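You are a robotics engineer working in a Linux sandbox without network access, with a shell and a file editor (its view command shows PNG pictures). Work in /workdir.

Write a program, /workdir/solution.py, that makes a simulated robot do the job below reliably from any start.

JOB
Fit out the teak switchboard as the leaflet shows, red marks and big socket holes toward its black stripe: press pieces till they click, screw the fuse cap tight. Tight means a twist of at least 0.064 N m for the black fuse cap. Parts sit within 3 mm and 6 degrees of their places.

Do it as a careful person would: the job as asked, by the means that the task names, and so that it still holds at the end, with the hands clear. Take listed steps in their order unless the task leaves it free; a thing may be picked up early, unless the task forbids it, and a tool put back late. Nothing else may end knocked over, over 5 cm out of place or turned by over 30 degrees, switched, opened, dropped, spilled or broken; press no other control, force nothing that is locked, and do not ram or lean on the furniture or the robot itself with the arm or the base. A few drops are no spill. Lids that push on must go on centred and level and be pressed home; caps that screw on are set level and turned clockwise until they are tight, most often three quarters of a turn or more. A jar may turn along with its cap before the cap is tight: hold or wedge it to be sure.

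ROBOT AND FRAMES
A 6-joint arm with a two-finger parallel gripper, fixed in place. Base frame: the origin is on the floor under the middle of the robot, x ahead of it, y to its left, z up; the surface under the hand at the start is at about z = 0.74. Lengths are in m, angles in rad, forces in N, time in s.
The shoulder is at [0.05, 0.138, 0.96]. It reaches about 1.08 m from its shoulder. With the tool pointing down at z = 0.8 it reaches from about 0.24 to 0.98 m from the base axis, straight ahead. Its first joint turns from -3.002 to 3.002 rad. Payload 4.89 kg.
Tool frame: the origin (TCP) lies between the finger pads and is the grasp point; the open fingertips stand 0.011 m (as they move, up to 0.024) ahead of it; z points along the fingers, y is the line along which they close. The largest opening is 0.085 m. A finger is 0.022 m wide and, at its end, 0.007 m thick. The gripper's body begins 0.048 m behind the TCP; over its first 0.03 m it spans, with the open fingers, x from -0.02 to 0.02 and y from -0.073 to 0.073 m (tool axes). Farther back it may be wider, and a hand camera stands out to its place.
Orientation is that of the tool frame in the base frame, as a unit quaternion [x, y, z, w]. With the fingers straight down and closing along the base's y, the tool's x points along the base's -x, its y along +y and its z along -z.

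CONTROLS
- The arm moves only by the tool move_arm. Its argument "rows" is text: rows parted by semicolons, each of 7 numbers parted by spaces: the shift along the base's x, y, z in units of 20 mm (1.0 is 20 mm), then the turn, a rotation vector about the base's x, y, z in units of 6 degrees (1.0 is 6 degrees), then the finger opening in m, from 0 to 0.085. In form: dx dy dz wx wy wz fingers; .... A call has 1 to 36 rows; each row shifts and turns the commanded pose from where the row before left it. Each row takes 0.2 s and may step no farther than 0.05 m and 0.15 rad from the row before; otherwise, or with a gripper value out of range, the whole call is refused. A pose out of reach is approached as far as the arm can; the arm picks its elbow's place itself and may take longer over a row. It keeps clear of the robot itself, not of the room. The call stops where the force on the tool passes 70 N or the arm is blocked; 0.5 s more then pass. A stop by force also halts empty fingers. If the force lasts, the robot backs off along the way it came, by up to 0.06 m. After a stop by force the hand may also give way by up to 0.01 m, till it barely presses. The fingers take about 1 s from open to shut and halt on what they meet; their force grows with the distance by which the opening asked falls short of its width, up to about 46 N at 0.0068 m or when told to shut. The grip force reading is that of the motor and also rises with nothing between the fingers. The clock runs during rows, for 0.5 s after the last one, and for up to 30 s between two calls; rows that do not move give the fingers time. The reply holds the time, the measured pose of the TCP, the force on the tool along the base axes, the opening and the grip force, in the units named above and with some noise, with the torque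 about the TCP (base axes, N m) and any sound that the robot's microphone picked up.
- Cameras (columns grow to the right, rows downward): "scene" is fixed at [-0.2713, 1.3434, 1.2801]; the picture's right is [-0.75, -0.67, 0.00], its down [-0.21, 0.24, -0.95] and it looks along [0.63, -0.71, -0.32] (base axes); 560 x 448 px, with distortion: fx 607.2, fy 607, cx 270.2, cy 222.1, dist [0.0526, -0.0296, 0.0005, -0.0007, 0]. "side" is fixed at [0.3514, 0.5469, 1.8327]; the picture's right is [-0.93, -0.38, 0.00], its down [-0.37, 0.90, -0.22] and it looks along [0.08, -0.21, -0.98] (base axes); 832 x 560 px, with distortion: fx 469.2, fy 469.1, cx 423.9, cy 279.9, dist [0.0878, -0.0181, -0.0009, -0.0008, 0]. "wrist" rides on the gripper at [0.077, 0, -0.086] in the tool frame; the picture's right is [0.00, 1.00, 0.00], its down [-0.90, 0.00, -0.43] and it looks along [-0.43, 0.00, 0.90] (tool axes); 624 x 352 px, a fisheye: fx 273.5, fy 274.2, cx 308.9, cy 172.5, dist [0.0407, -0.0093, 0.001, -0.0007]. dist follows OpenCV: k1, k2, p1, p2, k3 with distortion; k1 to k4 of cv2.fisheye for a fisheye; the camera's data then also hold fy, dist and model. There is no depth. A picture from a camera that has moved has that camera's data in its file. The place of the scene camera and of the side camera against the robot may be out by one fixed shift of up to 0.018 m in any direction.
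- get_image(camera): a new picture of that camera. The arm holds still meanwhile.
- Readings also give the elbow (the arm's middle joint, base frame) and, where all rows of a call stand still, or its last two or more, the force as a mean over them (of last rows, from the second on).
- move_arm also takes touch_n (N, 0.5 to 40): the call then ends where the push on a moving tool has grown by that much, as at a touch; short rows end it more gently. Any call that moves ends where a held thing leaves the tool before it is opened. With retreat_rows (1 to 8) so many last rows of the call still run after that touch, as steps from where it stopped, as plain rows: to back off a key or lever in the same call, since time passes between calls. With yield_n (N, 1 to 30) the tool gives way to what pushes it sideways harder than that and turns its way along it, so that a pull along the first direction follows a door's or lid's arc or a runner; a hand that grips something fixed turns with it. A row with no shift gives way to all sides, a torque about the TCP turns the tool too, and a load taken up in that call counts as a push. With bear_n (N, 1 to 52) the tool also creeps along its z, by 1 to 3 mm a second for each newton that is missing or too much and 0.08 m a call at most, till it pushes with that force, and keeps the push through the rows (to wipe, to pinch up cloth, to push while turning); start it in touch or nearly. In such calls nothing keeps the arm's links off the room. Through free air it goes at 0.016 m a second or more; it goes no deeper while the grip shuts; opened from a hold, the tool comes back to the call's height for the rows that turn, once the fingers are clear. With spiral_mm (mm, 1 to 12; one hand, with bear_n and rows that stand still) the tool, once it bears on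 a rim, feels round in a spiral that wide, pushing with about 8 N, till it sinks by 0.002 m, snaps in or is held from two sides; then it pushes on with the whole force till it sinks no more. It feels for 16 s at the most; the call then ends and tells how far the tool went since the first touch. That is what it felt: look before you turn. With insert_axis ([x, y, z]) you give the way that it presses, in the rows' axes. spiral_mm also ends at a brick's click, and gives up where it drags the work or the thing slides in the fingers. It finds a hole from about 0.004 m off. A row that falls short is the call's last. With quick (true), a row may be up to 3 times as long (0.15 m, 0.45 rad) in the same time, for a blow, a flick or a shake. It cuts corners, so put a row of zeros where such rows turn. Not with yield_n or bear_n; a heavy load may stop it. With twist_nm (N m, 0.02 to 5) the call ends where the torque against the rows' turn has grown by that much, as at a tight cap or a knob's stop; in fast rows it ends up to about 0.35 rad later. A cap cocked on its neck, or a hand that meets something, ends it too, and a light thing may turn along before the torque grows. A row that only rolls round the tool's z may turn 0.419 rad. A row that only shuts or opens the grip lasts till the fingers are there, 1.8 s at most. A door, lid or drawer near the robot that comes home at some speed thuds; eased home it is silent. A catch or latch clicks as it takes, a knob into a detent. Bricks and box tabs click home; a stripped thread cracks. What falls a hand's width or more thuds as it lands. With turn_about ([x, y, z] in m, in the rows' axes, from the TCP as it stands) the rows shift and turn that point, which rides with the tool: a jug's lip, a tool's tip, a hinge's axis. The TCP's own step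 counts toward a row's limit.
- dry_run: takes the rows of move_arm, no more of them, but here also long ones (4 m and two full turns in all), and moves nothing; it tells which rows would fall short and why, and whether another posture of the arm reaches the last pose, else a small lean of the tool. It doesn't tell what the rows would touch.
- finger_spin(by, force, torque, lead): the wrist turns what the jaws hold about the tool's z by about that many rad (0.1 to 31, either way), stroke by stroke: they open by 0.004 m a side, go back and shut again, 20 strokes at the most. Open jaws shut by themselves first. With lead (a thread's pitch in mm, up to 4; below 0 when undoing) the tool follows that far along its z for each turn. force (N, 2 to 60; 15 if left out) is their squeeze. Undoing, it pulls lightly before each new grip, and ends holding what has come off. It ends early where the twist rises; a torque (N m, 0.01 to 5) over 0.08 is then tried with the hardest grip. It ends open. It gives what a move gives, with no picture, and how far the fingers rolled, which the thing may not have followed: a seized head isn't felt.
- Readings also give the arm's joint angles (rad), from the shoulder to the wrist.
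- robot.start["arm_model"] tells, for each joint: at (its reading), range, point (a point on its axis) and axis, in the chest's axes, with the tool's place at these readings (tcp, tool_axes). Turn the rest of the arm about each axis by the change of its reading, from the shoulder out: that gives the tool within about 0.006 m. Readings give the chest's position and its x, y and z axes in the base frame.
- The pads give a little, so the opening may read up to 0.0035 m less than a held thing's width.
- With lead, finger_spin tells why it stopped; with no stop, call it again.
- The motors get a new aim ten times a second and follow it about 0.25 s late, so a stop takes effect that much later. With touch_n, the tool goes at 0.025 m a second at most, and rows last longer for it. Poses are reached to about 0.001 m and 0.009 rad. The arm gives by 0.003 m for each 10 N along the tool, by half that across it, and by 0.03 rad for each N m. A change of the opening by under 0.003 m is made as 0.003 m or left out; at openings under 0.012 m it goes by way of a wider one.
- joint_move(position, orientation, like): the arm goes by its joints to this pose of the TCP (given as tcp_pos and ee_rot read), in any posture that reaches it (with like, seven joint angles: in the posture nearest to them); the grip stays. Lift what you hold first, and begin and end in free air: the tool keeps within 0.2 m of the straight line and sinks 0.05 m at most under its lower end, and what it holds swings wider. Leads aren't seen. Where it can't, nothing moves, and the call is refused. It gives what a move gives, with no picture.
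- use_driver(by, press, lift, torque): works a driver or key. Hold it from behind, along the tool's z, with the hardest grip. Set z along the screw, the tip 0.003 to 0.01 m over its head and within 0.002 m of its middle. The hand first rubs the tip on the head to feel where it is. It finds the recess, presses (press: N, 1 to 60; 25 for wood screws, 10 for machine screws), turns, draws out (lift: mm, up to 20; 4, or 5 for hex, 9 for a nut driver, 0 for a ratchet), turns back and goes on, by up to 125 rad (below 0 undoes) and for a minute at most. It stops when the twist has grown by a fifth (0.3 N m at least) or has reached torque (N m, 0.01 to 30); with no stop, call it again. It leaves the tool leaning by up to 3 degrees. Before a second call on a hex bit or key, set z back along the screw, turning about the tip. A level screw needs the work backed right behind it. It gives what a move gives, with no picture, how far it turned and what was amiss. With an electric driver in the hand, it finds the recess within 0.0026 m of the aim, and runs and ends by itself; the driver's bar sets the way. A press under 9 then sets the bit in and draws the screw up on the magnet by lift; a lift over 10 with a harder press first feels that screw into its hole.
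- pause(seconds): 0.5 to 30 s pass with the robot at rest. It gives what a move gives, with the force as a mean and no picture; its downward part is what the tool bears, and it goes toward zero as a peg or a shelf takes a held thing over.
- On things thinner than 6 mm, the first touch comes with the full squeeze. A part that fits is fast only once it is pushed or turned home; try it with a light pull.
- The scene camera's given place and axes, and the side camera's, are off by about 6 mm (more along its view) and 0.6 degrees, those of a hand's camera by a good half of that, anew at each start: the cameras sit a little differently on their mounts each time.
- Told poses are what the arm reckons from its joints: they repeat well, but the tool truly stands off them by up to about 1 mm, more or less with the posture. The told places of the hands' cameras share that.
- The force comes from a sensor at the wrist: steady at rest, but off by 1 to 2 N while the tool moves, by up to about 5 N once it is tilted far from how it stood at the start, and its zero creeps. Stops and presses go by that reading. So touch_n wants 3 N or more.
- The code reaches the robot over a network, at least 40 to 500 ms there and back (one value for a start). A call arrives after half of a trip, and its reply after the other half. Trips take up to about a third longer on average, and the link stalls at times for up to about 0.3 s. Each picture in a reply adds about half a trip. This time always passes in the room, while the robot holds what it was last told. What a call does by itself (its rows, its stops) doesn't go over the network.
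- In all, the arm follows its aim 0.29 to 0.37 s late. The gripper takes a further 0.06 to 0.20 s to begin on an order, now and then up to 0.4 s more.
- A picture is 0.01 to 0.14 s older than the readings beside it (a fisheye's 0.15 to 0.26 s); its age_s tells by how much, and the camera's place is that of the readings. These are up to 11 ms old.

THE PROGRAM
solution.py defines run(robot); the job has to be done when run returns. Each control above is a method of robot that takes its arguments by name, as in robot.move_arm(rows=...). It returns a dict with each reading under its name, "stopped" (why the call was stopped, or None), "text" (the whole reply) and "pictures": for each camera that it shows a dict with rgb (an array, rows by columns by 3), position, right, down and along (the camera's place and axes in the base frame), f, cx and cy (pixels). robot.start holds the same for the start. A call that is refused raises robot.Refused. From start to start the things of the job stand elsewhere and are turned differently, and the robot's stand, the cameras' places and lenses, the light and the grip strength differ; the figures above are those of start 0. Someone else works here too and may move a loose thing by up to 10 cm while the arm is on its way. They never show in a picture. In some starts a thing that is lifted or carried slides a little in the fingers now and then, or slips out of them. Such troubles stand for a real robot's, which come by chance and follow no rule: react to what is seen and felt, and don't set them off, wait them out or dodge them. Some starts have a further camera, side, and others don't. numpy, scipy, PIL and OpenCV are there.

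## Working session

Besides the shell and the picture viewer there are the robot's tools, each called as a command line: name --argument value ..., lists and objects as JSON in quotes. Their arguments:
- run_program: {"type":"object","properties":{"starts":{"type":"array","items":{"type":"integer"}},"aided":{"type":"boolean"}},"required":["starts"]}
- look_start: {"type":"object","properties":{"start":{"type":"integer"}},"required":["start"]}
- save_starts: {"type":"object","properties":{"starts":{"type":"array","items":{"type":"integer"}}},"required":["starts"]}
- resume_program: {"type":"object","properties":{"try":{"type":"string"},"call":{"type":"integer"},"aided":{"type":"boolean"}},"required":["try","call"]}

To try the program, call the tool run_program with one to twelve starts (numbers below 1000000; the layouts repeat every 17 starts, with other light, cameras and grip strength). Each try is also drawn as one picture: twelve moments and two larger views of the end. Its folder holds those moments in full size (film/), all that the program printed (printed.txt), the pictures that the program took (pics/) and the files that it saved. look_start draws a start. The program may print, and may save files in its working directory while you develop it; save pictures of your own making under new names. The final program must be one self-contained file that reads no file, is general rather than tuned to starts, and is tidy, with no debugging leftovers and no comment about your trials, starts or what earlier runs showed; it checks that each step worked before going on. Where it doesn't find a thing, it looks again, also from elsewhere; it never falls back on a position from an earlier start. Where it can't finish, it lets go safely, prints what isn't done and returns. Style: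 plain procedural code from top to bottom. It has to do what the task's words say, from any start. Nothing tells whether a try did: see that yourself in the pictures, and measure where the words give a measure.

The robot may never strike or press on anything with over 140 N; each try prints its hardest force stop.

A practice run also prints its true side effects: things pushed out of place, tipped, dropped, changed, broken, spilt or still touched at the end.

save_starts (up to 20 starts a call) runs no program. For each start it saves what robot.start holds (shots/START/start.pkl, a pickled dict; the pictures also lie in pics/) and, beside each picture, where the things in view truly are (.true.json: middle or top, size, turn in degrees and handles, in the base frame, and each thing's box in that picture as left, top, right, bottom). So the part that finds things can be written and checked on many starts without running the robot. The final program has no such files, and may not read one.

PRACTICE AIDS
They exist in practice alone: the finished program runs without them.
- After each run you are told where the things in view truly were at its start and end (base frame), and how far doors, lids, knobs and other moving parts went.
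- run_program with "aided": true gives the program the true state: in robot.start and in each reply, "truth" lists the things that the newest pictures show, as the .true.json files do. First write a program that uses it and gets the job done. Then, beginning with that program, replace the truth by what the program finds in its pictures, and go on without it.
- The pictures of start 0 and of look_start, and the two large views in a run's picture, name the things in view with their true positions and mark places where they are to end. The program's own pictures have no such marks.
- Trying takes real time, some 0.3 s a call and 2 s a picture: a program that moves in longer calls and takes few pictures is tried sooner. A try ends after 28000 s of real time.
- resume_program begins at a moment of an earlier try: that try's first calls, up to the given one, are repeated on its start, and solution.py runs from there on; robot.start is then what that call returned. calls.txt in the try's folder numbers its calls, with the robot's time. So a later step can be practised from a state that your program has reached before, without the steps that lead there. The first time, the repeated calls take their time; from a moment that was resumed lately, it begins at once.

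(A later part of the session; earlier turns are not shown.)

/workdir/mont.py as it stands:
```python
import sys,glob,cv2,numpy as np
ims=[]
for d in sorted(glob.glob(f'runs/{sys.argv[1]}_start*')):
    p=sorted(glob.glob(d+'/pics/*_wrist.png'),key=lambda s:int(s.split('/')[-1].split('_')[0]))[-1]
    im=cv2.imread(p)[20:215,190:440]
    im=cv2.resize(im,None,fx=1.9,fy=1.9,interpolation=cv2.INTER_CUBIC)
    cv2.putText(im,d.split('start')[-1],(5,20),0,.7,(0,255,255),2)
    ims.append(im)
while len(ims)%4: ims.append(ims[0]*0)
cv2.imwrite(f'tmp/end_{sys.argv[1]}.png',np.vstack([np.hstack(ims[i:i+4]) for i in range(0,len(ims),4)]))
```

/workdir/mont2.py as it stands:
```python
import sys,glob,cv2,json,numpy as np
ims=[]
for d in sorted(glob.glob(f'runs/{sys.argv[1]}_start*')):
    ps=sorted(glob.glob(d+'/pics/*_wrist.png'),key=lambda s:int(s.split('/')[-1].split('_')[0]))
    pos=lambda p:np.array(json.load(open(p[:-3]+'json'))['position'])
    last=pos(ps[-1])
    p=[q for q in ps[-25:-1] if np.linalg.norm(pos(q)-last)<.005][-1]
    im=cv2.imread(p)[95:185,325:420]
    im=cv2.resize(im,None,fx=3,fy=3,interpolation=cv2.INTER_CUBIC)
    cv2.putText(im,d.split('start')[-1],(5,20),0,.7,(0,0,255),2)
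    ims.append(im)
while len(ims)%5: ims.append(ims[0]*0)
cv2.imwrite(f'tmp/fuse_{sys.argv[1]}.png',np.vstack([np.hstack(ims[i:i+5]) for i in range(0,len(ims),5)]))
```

run_program --starts '[327,328,329,330,331,332,333,334,335,336,337,338]'

```text
start 327: the program ran to its end; ended at 1615 s after 784 calls; force stops 0; side effects: none; picture: runs/027_start327/film.png
truly, at the start (base frame, m): cartridge fuse middle [0.53, -0.205, 0.756], turned -135.0 degrees; socket module middle [0.246, -0.65, 0.756], turned -47.0 degrees; socket module middle [0.289, -0.402, 0.756], turned 41.0 degrees; rocker switch module middle [0.331, -0.834, 0.752], turned 175.0 degrees; rocker switch module middle [0.309, -0.696, 0.752], turned -72.0 degrees; rocker switch module middle [0.176, -0.798, 0.752], turned 85.0 degrees; rocker switch module middle [0.008, -0.694, 0.752], turned 141.0 degrees; rocker switch module middle [0.163, -0.508, 0.752], turned -37.0 degrees; rocker switch module middle [0.345, -0.617, 0.753], turned -123.0 degrees; fan regulator middle [0.21, -0.55, 0.761], turned 50.0 degrees; blue bell push middle [0.084, -0.775, 0.752], turned -111.0 degrees; blank module middle [0.255, -0.78, 0.752], turned 55.0 degrees; red pilot lamp middle [0.145, -0.618, 0.752], turned 77.0 degrees; fuse holder middle [0.449, -0.718, 0.752], turned 81.0 degrees; beige cover frame middle [0.714, -0.354, 0.757], turned -135.0 degrees; beige cover frame middle [0.629, -0.269, 0.757], turned -135.0 degrees
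truly, at the end (base frame, m): socket module middle [0.409, -0.571, 0.781], turned -135.0 degrees; socket module middle [0.462, -0.518, 0.781], turned -135.0 degrees; rocker switch module middle [0.435, -0.545, 0.783], turned -135.0 degrees; rocker switch module middle [0.488, -0.492, 0.783], turned -135.0 degrees; rocker switch module middle [0.463, -0.396, 0.783], turned -135.0 degrees; rocker switch module middle [0.428, -0.431, 0.783], turned -135.0 degrees; rocker switch module middle [0.445, -0.414, 0.783], turned -135.0 degrees; rocker switch module middle [0.41, -0.449, 0.783], turned -135.0 degrees; fan regulator middle [0.383, -0.475, 0.787], turned 45.0 degrees; blue bell push middle [0.357, -0.502, 0.783], turned -135.0 degrees; blank module middle [0.339, -0.52, 0.781], turned 44.0 degrees; red pilot lamp middle [0.524, -0.457, 0.783], turned 45.0 degrees; fuse holder middle [0.506, -0.474, 0.785], turned 44.0 degrees; beige cover frame middle [0.401, -0.458, 0.789], turned -135.0 degrees; beige cover frame middle [0.462, -0.518, 0.789], turned -135.0 degrees; regulator knob middle [0.383, -0.475, 0.806], turned 111.0 degrees
The switchboard is fitted out.

start 328: the program ran to its end; ended at 1546 s after 693 calls; force stops 0; side effects: none; picture: runs/027_start328/film.png
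truly, at the start (base frame, m): cartridge fuse middle [0.52, 0.58, 0.756], turned -90.0 degrees; socket module middle [0.616, -0.065, 0.756], turned -126.0 degrees; socket module middle [0.496, -0.026, 0.756], turned 101.0 degrees; rocker switch module middle [0.703, -0.004, 0.752], turned 180.0 degrees; rocker switch module middle [0.457, 0.279, 0.752], turned 140.0 degrees; rocker switch module middle [0.502, 0.202, 0.752], turned 52.0 degrees; rocker switch module middle [0.574, 0.058, 0.752], turned 73.0 degrees; rocker switch module middle [0.808, -0.117, 0.752], turned -50.0 degrees; rocker switch module middle [0.839, -0.015, 0.752], turned -86.0 degrees; fan regulator middle [0.65, 0.108, 0.761], turned 166.0 degrees; blue bell push middle [0.495, -0.156, 0.752], turned -148.0 degrees; blank module middle [0.511, 0.125, 0.752], turned -152.0 degrees; red pilot lamp middle [0.815, 0.25, 0.752], turned -22.0 degrees; fuse holder middle [0.8, -0.189, 0.752], turned -179.0 degrees; beige cover frame middle [0.751, 0.62, 0.757], turned -93.0 degrees; beige cover frame middle [0.629, 0.626, 0.757], turned -86.0 degrees
truly, at the end (base frame, m): socket module middle [0.693, 0.31, 0.781], turned -90.0 degrees; socket module middle [0.693, 0.235, 0.781], turned -90.0 degrees; rocker switch module middle [0.607, 0.348, 0.783], turned -90.0 degrees; rocker switch module middle [0.607, 0.398, 0.783], turned -90.0 degrees; rocker switch module middle [0.693, 0.273, 0.783], turned -91.0 degrees; rocker switch module middle [0.607, 0.373, 0.783], turned -90.0 degrees; rocker switch module middle [0.607, 0.323, 0.783], turned -90.0 degrees; rocker switch module middle [0.693, 0.347, 0.783], turned -90.0 degrees; fan regulator middle [0.607, 0.285, 0.787], turned -90.0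 degrees; blue bell push middle [0.607, 0.247, 0.783], turned -90.0 degrees; blank module middle [0.607, 0.222, 0.781], turned -90.0 degrees; red pilot lamp middle [0.693, 0.398, 0.783], turned -90.0 degrees; fuse holder middle [0.693, 0.372, 0.785], turned -91.0 degrees; beige cover frame middle [0.607, 0.31, 0.789], turned -90.0 degrees; beige cover frame middle [0.693, 0.31, 0.789], turned -90.0 degrees; regulator knob middle [0.607, 0.285, 0.806], turned -6.0 degrees
The switchboard is fitted out.

start 329: the program ran to its end; ended at 1690 s after 800 calls; force stops 0; side effects: none; picture: runs/027_start329/film.png
truly, at the start (base frame, m): cartridge fuse middle [0.57, 0.68, 0.756], turned -90.0 degrees; socket module middle [0.688, -0.004, 0.756], turned 42.0 degrees; socket module middle [0.777, 0.232, 0.756], turned 171.0 degrees; rocker switch module middle [0.887, 0.148, 0.752], turned -71.0 degrees; rocker switch module middle [0.85, 0.32, 0.752], turned -41.0 degrees; rocker switch module middle [0.731, -0.091, 0.752], turned 44.0 degrees; rocker switch module middle [0.539, 0.28, 0.752], turned 88.0 degrees; rocker switch module middle [0.542, -0.027, 0.752], turned 55.0 degrees; rocker switch module middle [0.763, 0.151, 0.752], turned -51.0 degrees; fan regulator middle [0.648, 0.211, 0.761], turned 47.0 degrees; blue bell push middle [0.62, -0.085, 0.752], turned -30.0 degrees; blank module middle [0.762, 0.078, 0.752], turned -42.0 degrees; red pilot lamp middle [0.554, 0.094, 0.752], turned 19.0 degrees; fuse holder middle [0.689, 0.097, 0.752], turned -12.0 degrees; beige cover frame middle [0.837, 0.719, 0.757], turned -97.0 degrees; beige cover frame middle [0.697, 0.721, 0.757], turned -93.0 degrees
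truly, at the end (base frame, m): cartridge fuse middle [0.743, 0.472, 0.801], turned 180.0 degrees; socket module middle [0.743, 0.335, 0.781], turned -90.0 degrees; socket module middle [0.743, 0.41, 0.781], turned -90.0 degrees; rocker switch module middle [0.743, 0.447, 0.783], turned -90.0 degrees; rocker switch module middle [0.657, 0.423, 0.783], turned -90.0 degrees; rocker switch module middle [0.657, 0.473, 0.783], turned -90.0 degrees; rocker switch module middle [0.657, 0.448, 0.783], turned -90.0 degrees; rocker switch module middle [0.657, 0.498, 0.783], turned -90.0 degrees; rocker switch module middle [0.743, 0.372, 0.783], turned -90.0 degrees; fan regulator middle [0.657, 0.385, 0.787], turned 90.0 degrees; blue bell push middle [0.657, 0.348, 0.783], turned 90.0 degrees; blank module middle [0.657, 0.323, 0.781], turned -90.0 degrees; red pilot lamp middle [0.743, 0.498, 0.783], turned -90.0 degrees; fuse holder middle [0.743, 0.473, 0.785], turned -91.0 degrees; beige cover frame middle [0.743, 0.41, 0.789], turned -90.0 degrees; beige cover frame middle [0.657, 0.41, 0.789], turned -90.0 degrees
Setback: the socket slipped out of the fingers.
The switchboard is fitted out.

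start 330: the program ran to its end; ended at 1639 s after 694 calls; force stops 0; side effects: none; picture: runs/027_start330/film.png
truly, at the start (base frame, m): cartridge fuse middle [0.57, 0.18, 0.756], turned -90.0 degrees; socket module middle [0.551, -0.336, 0.756], turned -1.0 degrees; socket module middle [0.543, -0.51, 0.756], turned 157.0 degrees; rocker switch module middle [0.528, -0.256, 0.752], turned 147.0 degrees; rocker switch module middle [0.524, -0.408, 0.752], turned 164.0 degrees; rocker switch module middle [0.52, -0.067, 0.752], turned 165.0 degrees; rocker switch module middle [0.629, -0.352, 0.752], turned 124.0 degrees; rocker switch module middle [0.716, -0.378, 0.752], turned -172.0 degrees; rocker switch module middle [0.843, -0.391, 0.752], turned 150.0 degrees; fan regulator middle [0.553, -0.612, 0.761], turned -1.0 degrees; blue bell push middle [0.769, -0.51, 0.752], turned 161.0 degrees; blank module middle [0.646, -0.283, 0.752], turned -92.0 degrees; red pilot lamp middle [0.715, -0.287, 0.752], turned -135.0 degrees; fuse holder middle [0.838, -0.294, 0.752], turned 168.0 degrees; beige cover frame middle [0.797, 0.184, 0.757], turned -86.0 degrees; beige cover frame middle [0.668, 0.206, 0.757], turned -92.0 degrees
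truly, at the end (base frame, m): socket module middle [0.743, -0.09, 0.781], turned -90.0 degrees; socket module middle [0.743, -0.165, 0.781], turned -90.0 degrees; rocker switch module middle [0.657, -0.027, 0.783], turned -90.0 degrees; rocker switch module middle [0.657, -0.077, 0.783], turned -90.0 degrees; rocker switch module middle [0.657, -0.002, 0.783], turned -90.0 degrees; rocker switch module middle [0.743, -0.052, 0.783], turned -90.0 degrees; rocker switch module middle [0.657, -0.052, 0.783], turned -90.0 degrees; rocker switch module middle [0.743, -0.127, 0.783], turned -90.0 degrees; fan regulator middle [0.657, -0.115, 0.787], turned 90.0 degrees; blue bell push middle [0.657, -0.152, 0.783], turned 90.0 degrees; blank module middle [0.657, -0.177, 0.781], turned -90.0 degrees; red pilot lamp middle [0.743, -0.002, 0.783], turned -90.0 degrees; fuse holder middle [0.743, -0.027, 0.785], turned -91.0 degrees; beige cover frame middle [0.657, -0.09, 0.789], turned -90.0 degrees; beige cover frame middle [0.743, -0.09, 0.789], turned -90.0 degrees; regulator knob middle [0.657, -0.115, 0.806], turned -143.0 degrees
The switchboard is fitted out.

start 331: the program ran to its end; ended at 1422 s after 696 calls; force stops 0; side effects: none; picture: runs/027_start331/film.png
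truly, at the start (base frame, m): cartridge fuse middle [0.47, 0.58, 0.756], turned -90.0 degrees; socket module middle [0.428, 0.017, 0.756], turned 56.0 degrees; socket module middle [0.434, 0.324, 0.756], turned 82.0 degrees; rocker switch module middle [0.51, -0.052, 0.752], turned -136.0 degrees; rocker switch module middle [0.54, 0.128, 0.752], turned 53.0 degrees; rocker switch module middle [0.808, -0.101, 0.752], turned -161.0 degrees; rocker switch module middle [0.71, -0.189, 0.752], turned -114.0 degrees; rocker switch module middle [0.619, -0.078, 0.752], turned -103.0 degrees; rocker switch module middle [0.451, -0.187, 0.752], turned 113.0 degrees; fan regulator middle [0.431, 0.205, 0.761], turned -31.0 degrees; blue bell push middle [0.416, -0.064, 0.752], turned 52.0 degrees; blank module middle [0.646, 0.048, 0.752], turned 56.0 degrees; red pilot lamp middle [0.59, -0.148, 0.752], turned -180.0 degrees; fuse holder middle [0.699, 0.115, 0.752], turned 9.0 degrees; beige cover frame middle [0.771, 0.631, 0.752], turned -76.0 degrees; beige cover frame middle [0.576, 0.621, 0.757], turned -85.0 degrees
truly, at the end (base frame, m): socket module middle [0.643, 0.235, 0.781], turned -90.0 degrees; socket module middle [0.643, 0.31, 0.781], turned -90.0 degrees; rocker switch module middle [0.557, 0.398, 0.783], turned -90.0 degrees; rocker switch module middle [0.643, 0.273, 0.783], turned -90.0 degrees; rocker switch module middle [0.557, 0.373, 0.783], turned -90.0 degrees; rocker switch module middle [0.557, 0.323, 0.783], turned -90.0 degrees; rocker switch module middle [0.643, 0.348, 0.783], turned -90.0 degrees; rocker switch module middle [0.557, 0.348, 0.783], turned -90.0 degrees; fan regulator middle [0.557, 0.285, 0.787], turned -90.0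 degrees; blue bell push middle [0.557, 0.248, 0.783], turned 90.0 degrees; blank module middle [0.557, 0.223, 0.782], turned 90.0 degrees; red pilot lamp middle [0.643, 0.398, 0.783], turned -90.0 degrees; fuse holder middle [0.643, 0.373, 0.785], turned 91.0 degrees; beige cover frame middle [0.643, 0.31, 0.789], turned -90.0 degrees; beige cover frame middle [0.557, 0.31, 0.789], turned -90.0 degrees; regulator knob middle [0.557, 0.285, 0.806], turned 107.0 degrees
The switchboard is fitted out.

start 332: the program ran to its end; ended at 1481 s after 761 calls; force stops 0; side effects: none; picture: runs/027_start332/film.png
truly, at the start (base frame, m): cartridge fuse middle [0.52, 0.73, 0.756], turned -90.0 degrees; socket module middle [0.561, 0.122, 0.756], turned 94.0 degrees; socket module middle [0.459, 0.26, 0.756], turned 45.0 degrees; rocker switch module middle [0.491, 0.39, 0.752], turned -120.0 degrees; rocker switch module middle [0.508, -0.036, 0.752], turned 132.0 degrees; rocker switch module middle [0.64, 0.304, 0.755], turned -112.0 degrees; rocker switch module middle [0.565, 0.042, 0.752], turned 160.0 degrees; rocker switch module middle [0.592, 0.242, 0.752], turned 97.0 degrees; rocker switch module middle [0.725, 0.274, 0.752], turned -22.0 degrees; fan regulator middle [0.796, 0.29, 0.761], turned 152.0 degrees; blue bell push middle [0.728, 0.08, 0.752], turned -143.0 degrees; blank module middle [0.82, 0.424, 0.752], turned -67.0 degrees; red pilot lamp middle [0.64, 0.092, 0.752], turned 48.0 degrees; fuse holder middle [0.796, 0.514, 0.752], turned 159.0 degrees; beige cover frame middle [0.745, 0.734, 0.757], turned -94.0 degrees; beige cover frame middle [0.62, 0.779, 0.757], turned -88.0 degrees
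truly, at the end (base frame, m): cartridge fuse middle [0.693, 0.523, 0.801], turned -178.0 degrees; socket module middle [0.693, 0.46, 0.781], turned -90.0 degrees; socket module middle [0.693, 0.385, 0.781], turned -90.0 degrees; rocker switch module middle [0.607, 0.523, 0.783], turned -90.0 degrees; rocker switch module middle [0.607, 0.498, 0.783], turned -90.0 degrees; rocker switch module middle [0.607, 0.473, 0.783], turned -90.0 degrees; rocker switch module middle [0.607, 0.548, 0.783], turned -90.0 degrees; rocker switch module middle [0.693, 0.423, 0.783], turned -90.0 degrees; rocker switch module middle [0.693, 0.498, 0.783], turned -90.0 degrees; fan regulator middle [0.607, 0.435, 0.787], turned -90.0 degrees; blue bell push middle [0.607, 0.398, 0.783], turned -90.0 degrees; blank module middle [0.607, 0.373, 0.782], turned -90.0 degrees; red pilot lamp middle [0.693, 0.548, 0.783], turned -90.0 degrees; fuse holder middle [0.693, 0.523, 0.785], turned -91.0 degrees; beige cover frame middle [0.607, 0.46, 0.789], turned -90.0 degrees; beige cover frame middle [0.693, 0.46, 0.789], turned -90.0 degrees
Setback: the lamp does not go in.
The switchboard is fitted out.

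start 333: the program ran to its end; ended at 1635 s after 760 calls; force stops 0; side effects: none; picture: runs/027_start333/film.png
truly, at the start (base frame, m): cartridge fuse middle [0.849, 0.042, 0.756], turned -135.0 degrees; socket module middle [0.571, -0.544, 0.756], turned 41.0 degrees; socket module middle [0.423, -0.419, 0.756], turned 136.0 degrees; rocker switch module middle [0.381, -0.463, 0.752], turned 20.0 degrees; rocker switch module middle [0.475, -0.237, 0.752], turned -62.0 degrees; rocker switch module middle [0.84, -0.362, 0.752], turned -2.0 degrees; rocker switch module middle [0.262, -0.482, 0.752], turned 99.0 degrees; rocker switch module middle [0.598, -0.177, 0.752], turned 139.0 degrees; rocker switch module middle [0.604, -0.446, 0.752], turned 91.0 degrees; fan regulator middle [0.716, -0.484, 0.761], turned 140.0 degrees; blue bell push middle [0.429, -0.32, 0.752], turned -48.0 degrees; blank module middle [0.521, -0.347, 0.752], turned -50.0 degrees; red pilot lamp middle [0.67, -0.381, 0.752], turned -177.0 degrees; fuse holder middle [0.502, -0.449, 0.752], turned -26.0 degrees; beige cover frame middle [1.055, -0.095, 0.757], turned -135.0 degrees; beige cover frame middle [0.965, -0.004, 0.757], turned -137.0 degrees
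truly, at the end (base frame, m): cartridge fuse middle [0.824, -0.227, 0.801], turned -88.0 degrees; socket module middle [0.78, -0.271, 0.781], turned -135.0 degrees; socket module middle [0.727, -0.324, 0.781], turned -135.0 degrees; rocker switch module middle [0.781, -0.148, 0.783], turned -135.0 degrees; rocker switch module middle [0.764, -0.166, 0.783], turned -135.0 degrees; rocker switch module middle [0.807, -0.245, 0.783], turned -135.0 degrees; rocker switch module middle [0.728, -0.201, 0.783], turned -135.0 degrees; rocker switch module middle [0.746, -0.184, 0.783], turned -135.0 degrees; rocker switch module middle [0.754, -0.298, 0.783], turned -135.0 degrees; fan regulator middle [0.701, -0.228, 0.787], turned -135.0 degrees; blue bell push middle [0.675, -0.255, 0.783], turned -135.0 degrees; blank module middle [0.658, -0.272, 0.781], turned 45.0 degrees; red pilot lamp middle [0.842, -0.209, 0.783], turned -135.0 degrees; fuse holder middle [0.824, -0.227, 0.785], turned 46.0 degrees; beige cover frame middle [0.719, -0.21, 0.789], turned -135.0 degrees; beige cover frame middle [0.78, -0.271, 0.789], turned -135.0 degrees
The switchboard is fitted out.

start 334: the program ran to its end; ended at 1513 s after 727 calls; force stops 0; side effects: none; picture: runs/027_start334/film.png
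truly, at the start (base frame, m): cartridge fuse middle [0.52, 0.63, 0.756], turned -90.0 degrees; socket module middle [0.629, -0.047, 0.756], turned 77.0 degrees; socket module middle [0.596, 0.028, 0.756], turned -8.0 degrees; rocker switch module middle [0.615, -0.159, 0.752], turned -73.0 degrees; rocker switch module middle [0.51, -0.105, 0.752], turned 3.0 degrees; rocker switch module middle [0.697, 0.07, 0.752], turned 19.0 degrees; rocker switch module middle [0.501, 0.332, 0.752], turned 20.0 degrees; rocker switch module middle [0.484, 0.142, 0.752], turned -74.0 degrees; rocker switch module middle [0.859, 0.075, 0.752], turned -74.0 degrees; fan regulator middle [0.784, 0.207, 0.761], turned 28.0 degrees; blue bell push middle [0.865, -0.029, 0.752], turned 78.0 degrees; blank module middle [0.814, 0.352, 0.752], turned -31.0 degrees; red pilot lamp middle [0.64, 0.156, 0.752], turned 45.0 degrees; fuse holder middle [0.565, 0.176, 0.752], turned -100.0 degrees; beige cover frame middle [0.767, 0.655, 0.757], turned -88.0 degrees; beige cover frame middle [0.604, 0.673, 0.752], turned -90.0 degrees
truly, at the end (base frame, m): cartridge fuse middle [0.693, 0.423, 0.801], turned 180.0 degrees; socket module middle [0.693, 0.285, 0.781], turned -90.0 degrees; socket module middle [0.693, 0.36, 0.781], turned -90.0 degrees; rocker switch module middle [0.607, 0.398, 0.783], turned -90.0 degrees; rocker switch module middle [0.607, 0.373, 0.783], turned -90.0 degrees; rocker switch module middle [0.607, 0.448, 0.783], turned -90.0 degrees; rocker switch module middle [0.693, 0.323, 0.783], turned -90.0 degrees; rocker switch module middle [0.693, 0.398, 0.783], turned -90.0 degrees; rocker switch module middle [0.607, 0.423, 0.783], turned -90.0 degrees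; fan regulator middle [0.607, 0.335, 0.787], turned 90.0 degrees; blue bell push middle [0.607, 0.298, 0.783], turned 90.0 degrees; blank module middle [0.607, 0.273, 0.781], turned -90.0 degrees; red pilot lamp middle [0.693, 0.448, 0.783], turned 90.0 degrees; fuse holder middle [0.693, 0.423, 0.785], turned -91.0 degrees; beige cover frame middle [0.607, 0.36, 0.789], turned -90.0 degrees; beige cover frame middle [0.693, 0.36, 0.789], turned -90.0 degrees
The switchboard is fitted out.

start 335: the program ran to its end; ended at 1436 s after 717 calls; force stops 0; side effects: none; picture: runs/027_start335/film.png
truly, at the start (base frame, m): cartridge fuse middle [0.57, 0.63, 0.756], turned -90.0 degrees; socket module middle [0.854, -0.09, 0.756], turned 53.0 degrees; socket module middle [0.546, -0.005, 0.756], turned 24.0 degrees; rocker switch module middle [0.625, 0.145, 0.752], turned -32.0 degrees; rocker switch module middle [0.768, -0.036, 0.752], turned -136.0 degrees; rocker switch module middle [0.58, -0.124, 0.752], turned -152.0 degrees; rocker switch module middle [0.892, 0.102, 0.752], turned -152.0 degrees; rocker switch module middle [0.637, 0.008, 0.752], turned 39.0 degrees; rocker switch module middle [0.514, -0.134, 0.752], turned -145.0 degrees; fan regulator middle [0.527, 0.245, 0.761], turned -128.0 degrees; blue bell push middle [0.542, 0.124, 0.752], turned 23.0 degrees; blank module middle [0.808, 0.169, 0.752], turned -142.0 degrees; red pilot lamp middle [0.701, 0.09, 0.752], turned -27.0 degrees; fuse holder middle [0.771, 0.04, 0.752], turned -31.0 degrees; beige cover frame middle [0.799, 0.67, 0.757], turned -93.0 degrees; beige cover frame middle [0.685, 0.655, 0.757], turned -90.0 degrees
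truly, at the end (base frame, m): socket module middle [0.743, 0.285, 0.781], turned -90.0 degrees; socket module middle [0.743, 0.36, 0.781], turned -90.0 degrees; rocker switch module middle [0.743, 0.323, 0.783], turned -91.0 degrees; rocker switch module middle [0.743, 0.398, 0.783], turned -90.0 degrees; rocker switch module middle [0.657, 0.423, 0.783], turned -90.0 degrees; rocker switch module middle [0.657, 0.373, 0.783], turned -90.0 degrees; rocker switch module middle [0.657, 0.448, 0.783], turned -90.0 degrees; rocker switch module middle [0.657, 0.398, 0.783], turned -90.0 degrees; fan regulator middle [0.657, 0.335, 0.787], turned -90.0 degrees; blue bell push middle [0.657, 0.298, 0.783], turned 90.0 degrees; blank module middle [0.657, 0.273, 0.781], turned 90.0 degrees; red pilot lamp middle [0.743, 0.448, 0.783], turned -90.0 degrees; fuse holder middle [0.743, 0.423, 0.785], turned -91.0 degrees; beige cover frame middle [0.743, 0.36, 0.789], turned -90.0 degrees; beige cover frame middle [0.657, 0.36, 0.789], turned -90.0 degrees; regulator knob middle [0.657, 0.335, 0.806], turned -98.0 degrees
The switchboard is fitted out.

start 336: the program ran to its end; ended at 1670 s after 787 calls; force stops 0; side effects: none; picture: runs/027_start336/film.png
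truly, at the start (base frame, m): cartridge fuse middle [0.62, 0.63, 0.756], turned -90.0 degrees; socket module middle [0.978, 0.09, 0.756], turned 53.0 degrees; socket module middle [0.624, 0.17, 0.756], turned 161.0 degrees; rocker switch module middle [0.92, -0.118, 0.752], turned 75.0 degrees; rocker switch module middle [0.553, 0.119, 0.752], turned 173.0 degrees; rocker switch module middle [0.597, 0.345, 0.752], turned -50.0 degrees; rocker switch module middle [0.613, -0.049, 0.752], turned 20.0 degrees; rocker switch module middle [0.788, 0.075, 0.752], turned 111.0 degrees; rocker switch module middle [0.759, 0.197, 0.752], turned 134.0 degrees; fan regulator middle [0.722, -0.143, 0.761], turned 63.0 degrees; blue bell push middle [0.622, -0.161, 0.752], turned -18.0 degrees; blank module middle [0.89, 0.334, 0.752], turned 8.0 degrees; red pilot lamp middle [0.887, 0.031, 0.752], turned 128.0 degrees; fuse holder middle [0.646, 0.078, 0.752], turned 153.0 degrees; beige cover frame middle [0.88, 0.668, 0.757], turned -89.0 degrees; beige cover frame middle [0.735, 0.655, 0.757], turned -90.0 degrees
truly, at the end (base frame, m): cartridge fuse middle [0.793, 0.422, 0.801], turned 178.0 degrees; socket module middle [0.793, 0.285, 0.781], turned -90.0 degrees; socket module middle [0.793, 0.36, 0.781], turned -90.0 degrees; rocker switch module middle [0.707, 0.448, 0.783], turned -90.0 degrees; rocker switch module middle [0.707, 0.398, 0.783], turned -90.0 degrees; rocker switch module middle [0.707, 0.423, 0.783], turned -90.0 degrees; rocker switch module middle [0.707, 0.373, 0.783], turned -90.0 degrees; rocker switch module middle [0.793, 0.323, 0.783], turned -90.0 degrees; rocker switch module middle [0.793, 0.398, 0.784], turned -90.0 degrees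; fan regulator middle [0.707, 0.335, 0.787], turned 90.0 degrees; blue bell push middle [0.707, 0.298, 0.783], turned 90.0 degrees; blank module middle [0.707, 0.273, 0.781], turned 90.0 degrees; red pilot lamp middle [0.793, 0.448, 0.783], turned -89.0 degrees; fuse holder middle [0.793, 0.423, 0.785], turned -90.0 degrees; beige cover frame middle [0.793, 0.36, 0.789], turned -90.0 degrees; beige cover frame middle [0.707, 0.36, 0.789], turned -90.0 degrees
Setback: the holder does not go in.
The switchboard is fitted out.

start 337: the program ran to its end; ended at 1540 s after 701 calls; force stops 0; side effects: none; picture: runs/027_start337/film.png
truly, at the start (base frame, m): cartridge fuse middle [0.52, 0.58, 0.756], turned -90.0 degrees; socket module middle [0.489, -0.196, 0.756], turned -62.0 degrees; socket module middle [0.492, 0.256, 0.756], turned -93.0 degrees; rocker switch module middle [0.604, 0.043, 0.752], turned -64.0 degrees; rocker switch module middle [0.456, 0.143, 0.752], turned 0.0 degrees; rocker switch module middle [0.467, 0.35, 0.752], turned 144.0 degrees; rocker switch module middle [0.748, 0.071, 0.752], turned -15.0 degrees; rocker switch module middle [0.522, 0.04, 0.752], turned -112.0 degrees; rocker switch module middle [0.87, -0.062, 0.752], turned 13.0 degrees; fan regulator middle [0.779, -0.181, 0.761], turned 146.0 degrees; blue bell push middle [0.753, 0.002, 0.752], turned -176.0 degrees; blank module middle [0.6, -0.184, 0.752], turned 162.0 degrees; red pilot lamp middle [0.463, -0.102, 0.752], turned -166.0 degrees; fuse holder middle [0.853, 0.074, 0.752], turned 10.0 degrees; beige cover frame middle [0.782, 0.582, 0.757], turned -96.0 degrees; beige cover frame middle [0.64, 0.626, 0.757], turned -89.0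 degrees
truly, at the end (base frame, m): cartridge fuse middle [0.693, 0.372, 0.801], turned 179.0 degrees; socket module middle [0.693, 0.235, 0.781], turned -90.0 degrees; socket module middle [0.693, 0.31, 0.781], turned -90.0 degrees; rocker switch module middle [0.607, 0.372, 0.783], turned -90.0 degrees; rocker switch module middle [0.607, 0.347, 0.783], turned -90.0 degrees; rocker switch module middle [0.693, 0.272, 0.783], turned -90.0 degrees; rocker switch module middle [0.693, 0.348, 0.783], turned -90.0 degrees; rocker switch module middle [0.607, 0.322, 0.783], turned -90.0 degrees; rocker switch module middle [0.607, 0.397, 0.783], turned -90.0 degrees; fan regulator middle [0.607, 0.285, 0.787], turned -90.0 degrees; blue bell push middle [0.607, 0.248, 0.783], turned -90.0 degrees; blank module middle [0.607, 0.222, 0.781], turned -90.0 degrees; red pilot lamp middle [0.693, 0.397, 0.783], turned -90.0 degrees; fuse holder middle [0.693, 0.373, 0.785], turned 89.0 degrees; beige cover frame middle [0.607, 0.31, 0.789], turned -90.0 degrees; beige cover frame middle [0.693, 0.31, 0.789], turned -90.0 degrees
Setback: the fingers missed the socket.
The switchboard is fitted out.

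start 338: the program ran to its end; ended at 1395 s after 662 calls; force stops 0; side effects: none; picture: runs/027_start338/film.png
truly, at the start (base frame, m): cartridge fuse middle [0.62, 0.58, 0.756], turned -90.0 degrees; socket module middle [0.817, 0.014, 0.756], turned 33.0 degrees; socket module middle [0.587, 0.241, 0.756], turned -74.0 degrees; rocker switch module middle [0.592, -0.045, 0.752], turned 180.0 degrees; rocker switch module middle [0.715, -0.182, 0.752], turned -141.0 degrees; rocker switch module middle [0.585, 0.124, 0.752], turned 138.0 degrees; rocker switch module middle [0.678, -0.096, 0.752], turned 84.0 degrees; rocker switch module middle [0.582, -0.11, 0.752], turned 63.0 degrees; rocker switch module middle [0.622, 0.034, 0.752], turned 50.0 degrees; fan regulator middle [0.705, 0.049, 0.761], turned 115.0 degrees; blue bell push middle [0.865, -0.185, 0.752], turned -144.0 degrees; blank module middle [0.861, 0.129, 0.752], turned 14.0 degrees; red pilot lamp middle [0.757, 0.126, 0.752], turned 50.0 degrees; fuse holder middle [0.963, -0.013, 0.752], turned -152.0 degrees; beige cover frame middle [0.855, 0.605, 0.757], turned -90.0 degrees; beige cover frame middle [0.74, 0.624, 0.757], turned -85.0 degrees
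truly, at the end (base frame, m): socket module middle [0.793, 0.235, 0.781], turned -90.0 degrees; socket module middle [0.793, 0.31, 0.781], turned -90.0 degrees; rocker switch module middle [0.707, 0.373, 0.783], turned -90.0 degrees; rocker switch module middle [0.707, 0.398, 0.783], turned -90.0 degrees; rocker switch module middle [0.793, 0.273, 0.783], turned -90.0 degrees; rocker switch module middle [0.707, 0.348, 0.783], turned -90.0 degrees; rocker switch module middle [0.707, 0.323, 0.783], turned -90.0 degrees; rocker switch module middle [0.793, 0.348, 0.783], turned -90.0 degrees; fan regulator middle [0.707, 0.285, 0.787], turned 90.0 degrees; blue bell push middle [0.707, 0.248, 0.783], turned -90.0 degrees; blank module middle [0.707, 0.223, 0.781], turned 90.0 degrees; red pilot lamp middle [0.793, 0.398, 0.783], turned -90.0 degrees; fuse holder middle [0.793, 0.373, 0.785], turned -90.0 degrees; beige cover frame middle [0.707, 0.31, 0.789], turned -90.0 degrees; beige cover frame middle [0.793, 0.31, 0.789], turned -90.0 degrees; regulator knob middle [0.707, 0.285, 0.806], turned -94.0 degrees
The switchboard is fitted out.
```

```bash
cd /workdir && python mont.py 027 && python mont2.py 027 && python - <<'E'
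import cv2
for n,f in (('end',.75),('fuse',.6)):
    p=f'tmp/{n}_027.png';cv2.imwrite(p,cv2.resize(cv2.imread(p),None,fx=f,fy=f,interpolation=cv2.INTER_AREA))
E
cmp solution.py runs/027_start338/solution.py && echo same; grep -nE "open\(|pickle|truth|imwrite" solution.py; grep -c finger_spin runs/027_*/calls.txt | cut -d: -f2 | tr '\n' ' '
```

```text
same
1 1 1 1 1 1 1 1 1 1 1 1 
```

View /workdir/tmp/end_027.png

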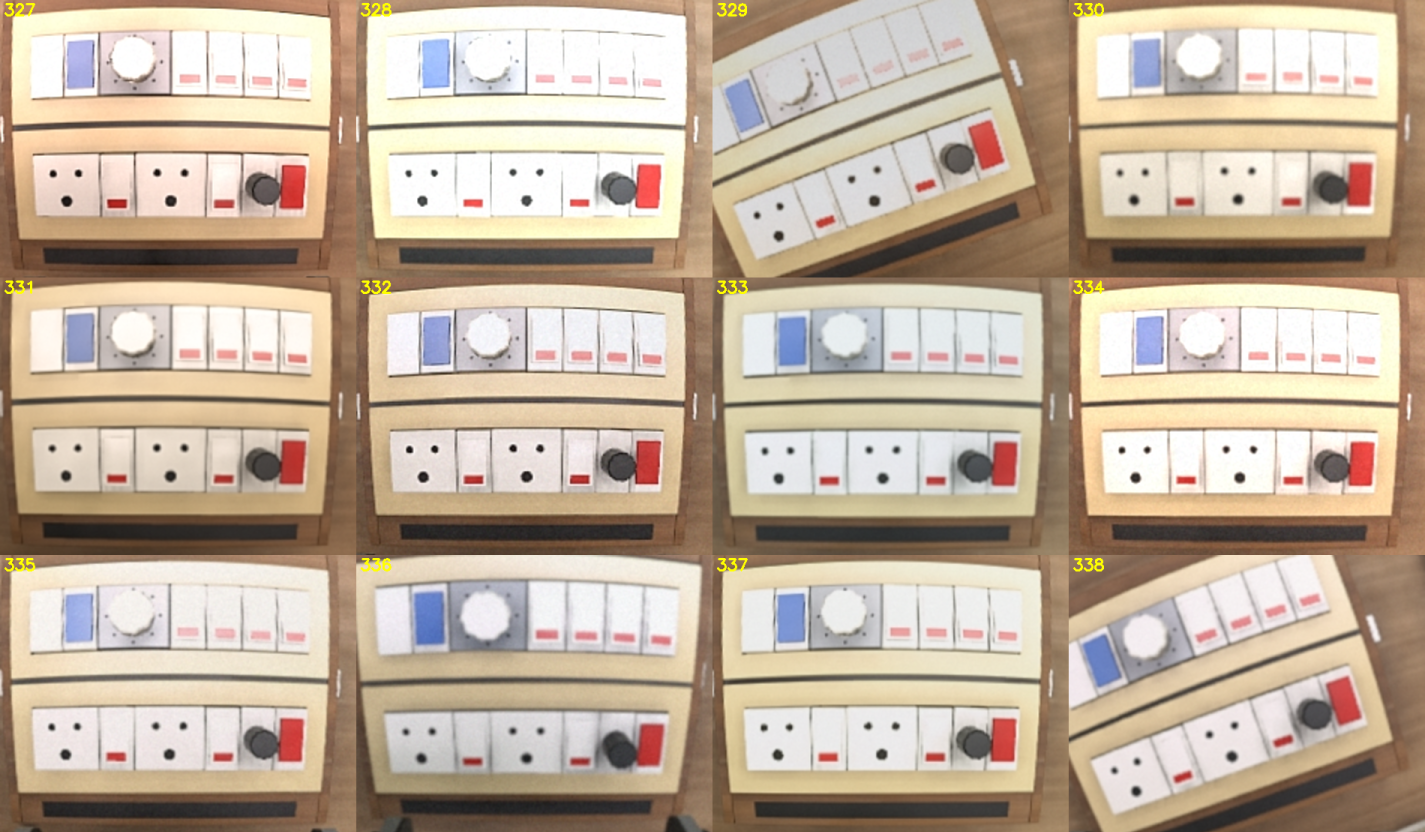

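View /workdir/tmp/fuse_027.png

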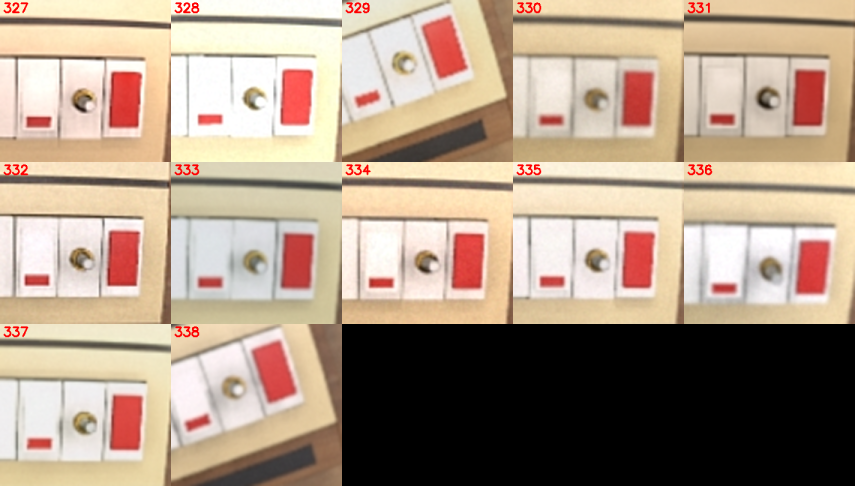

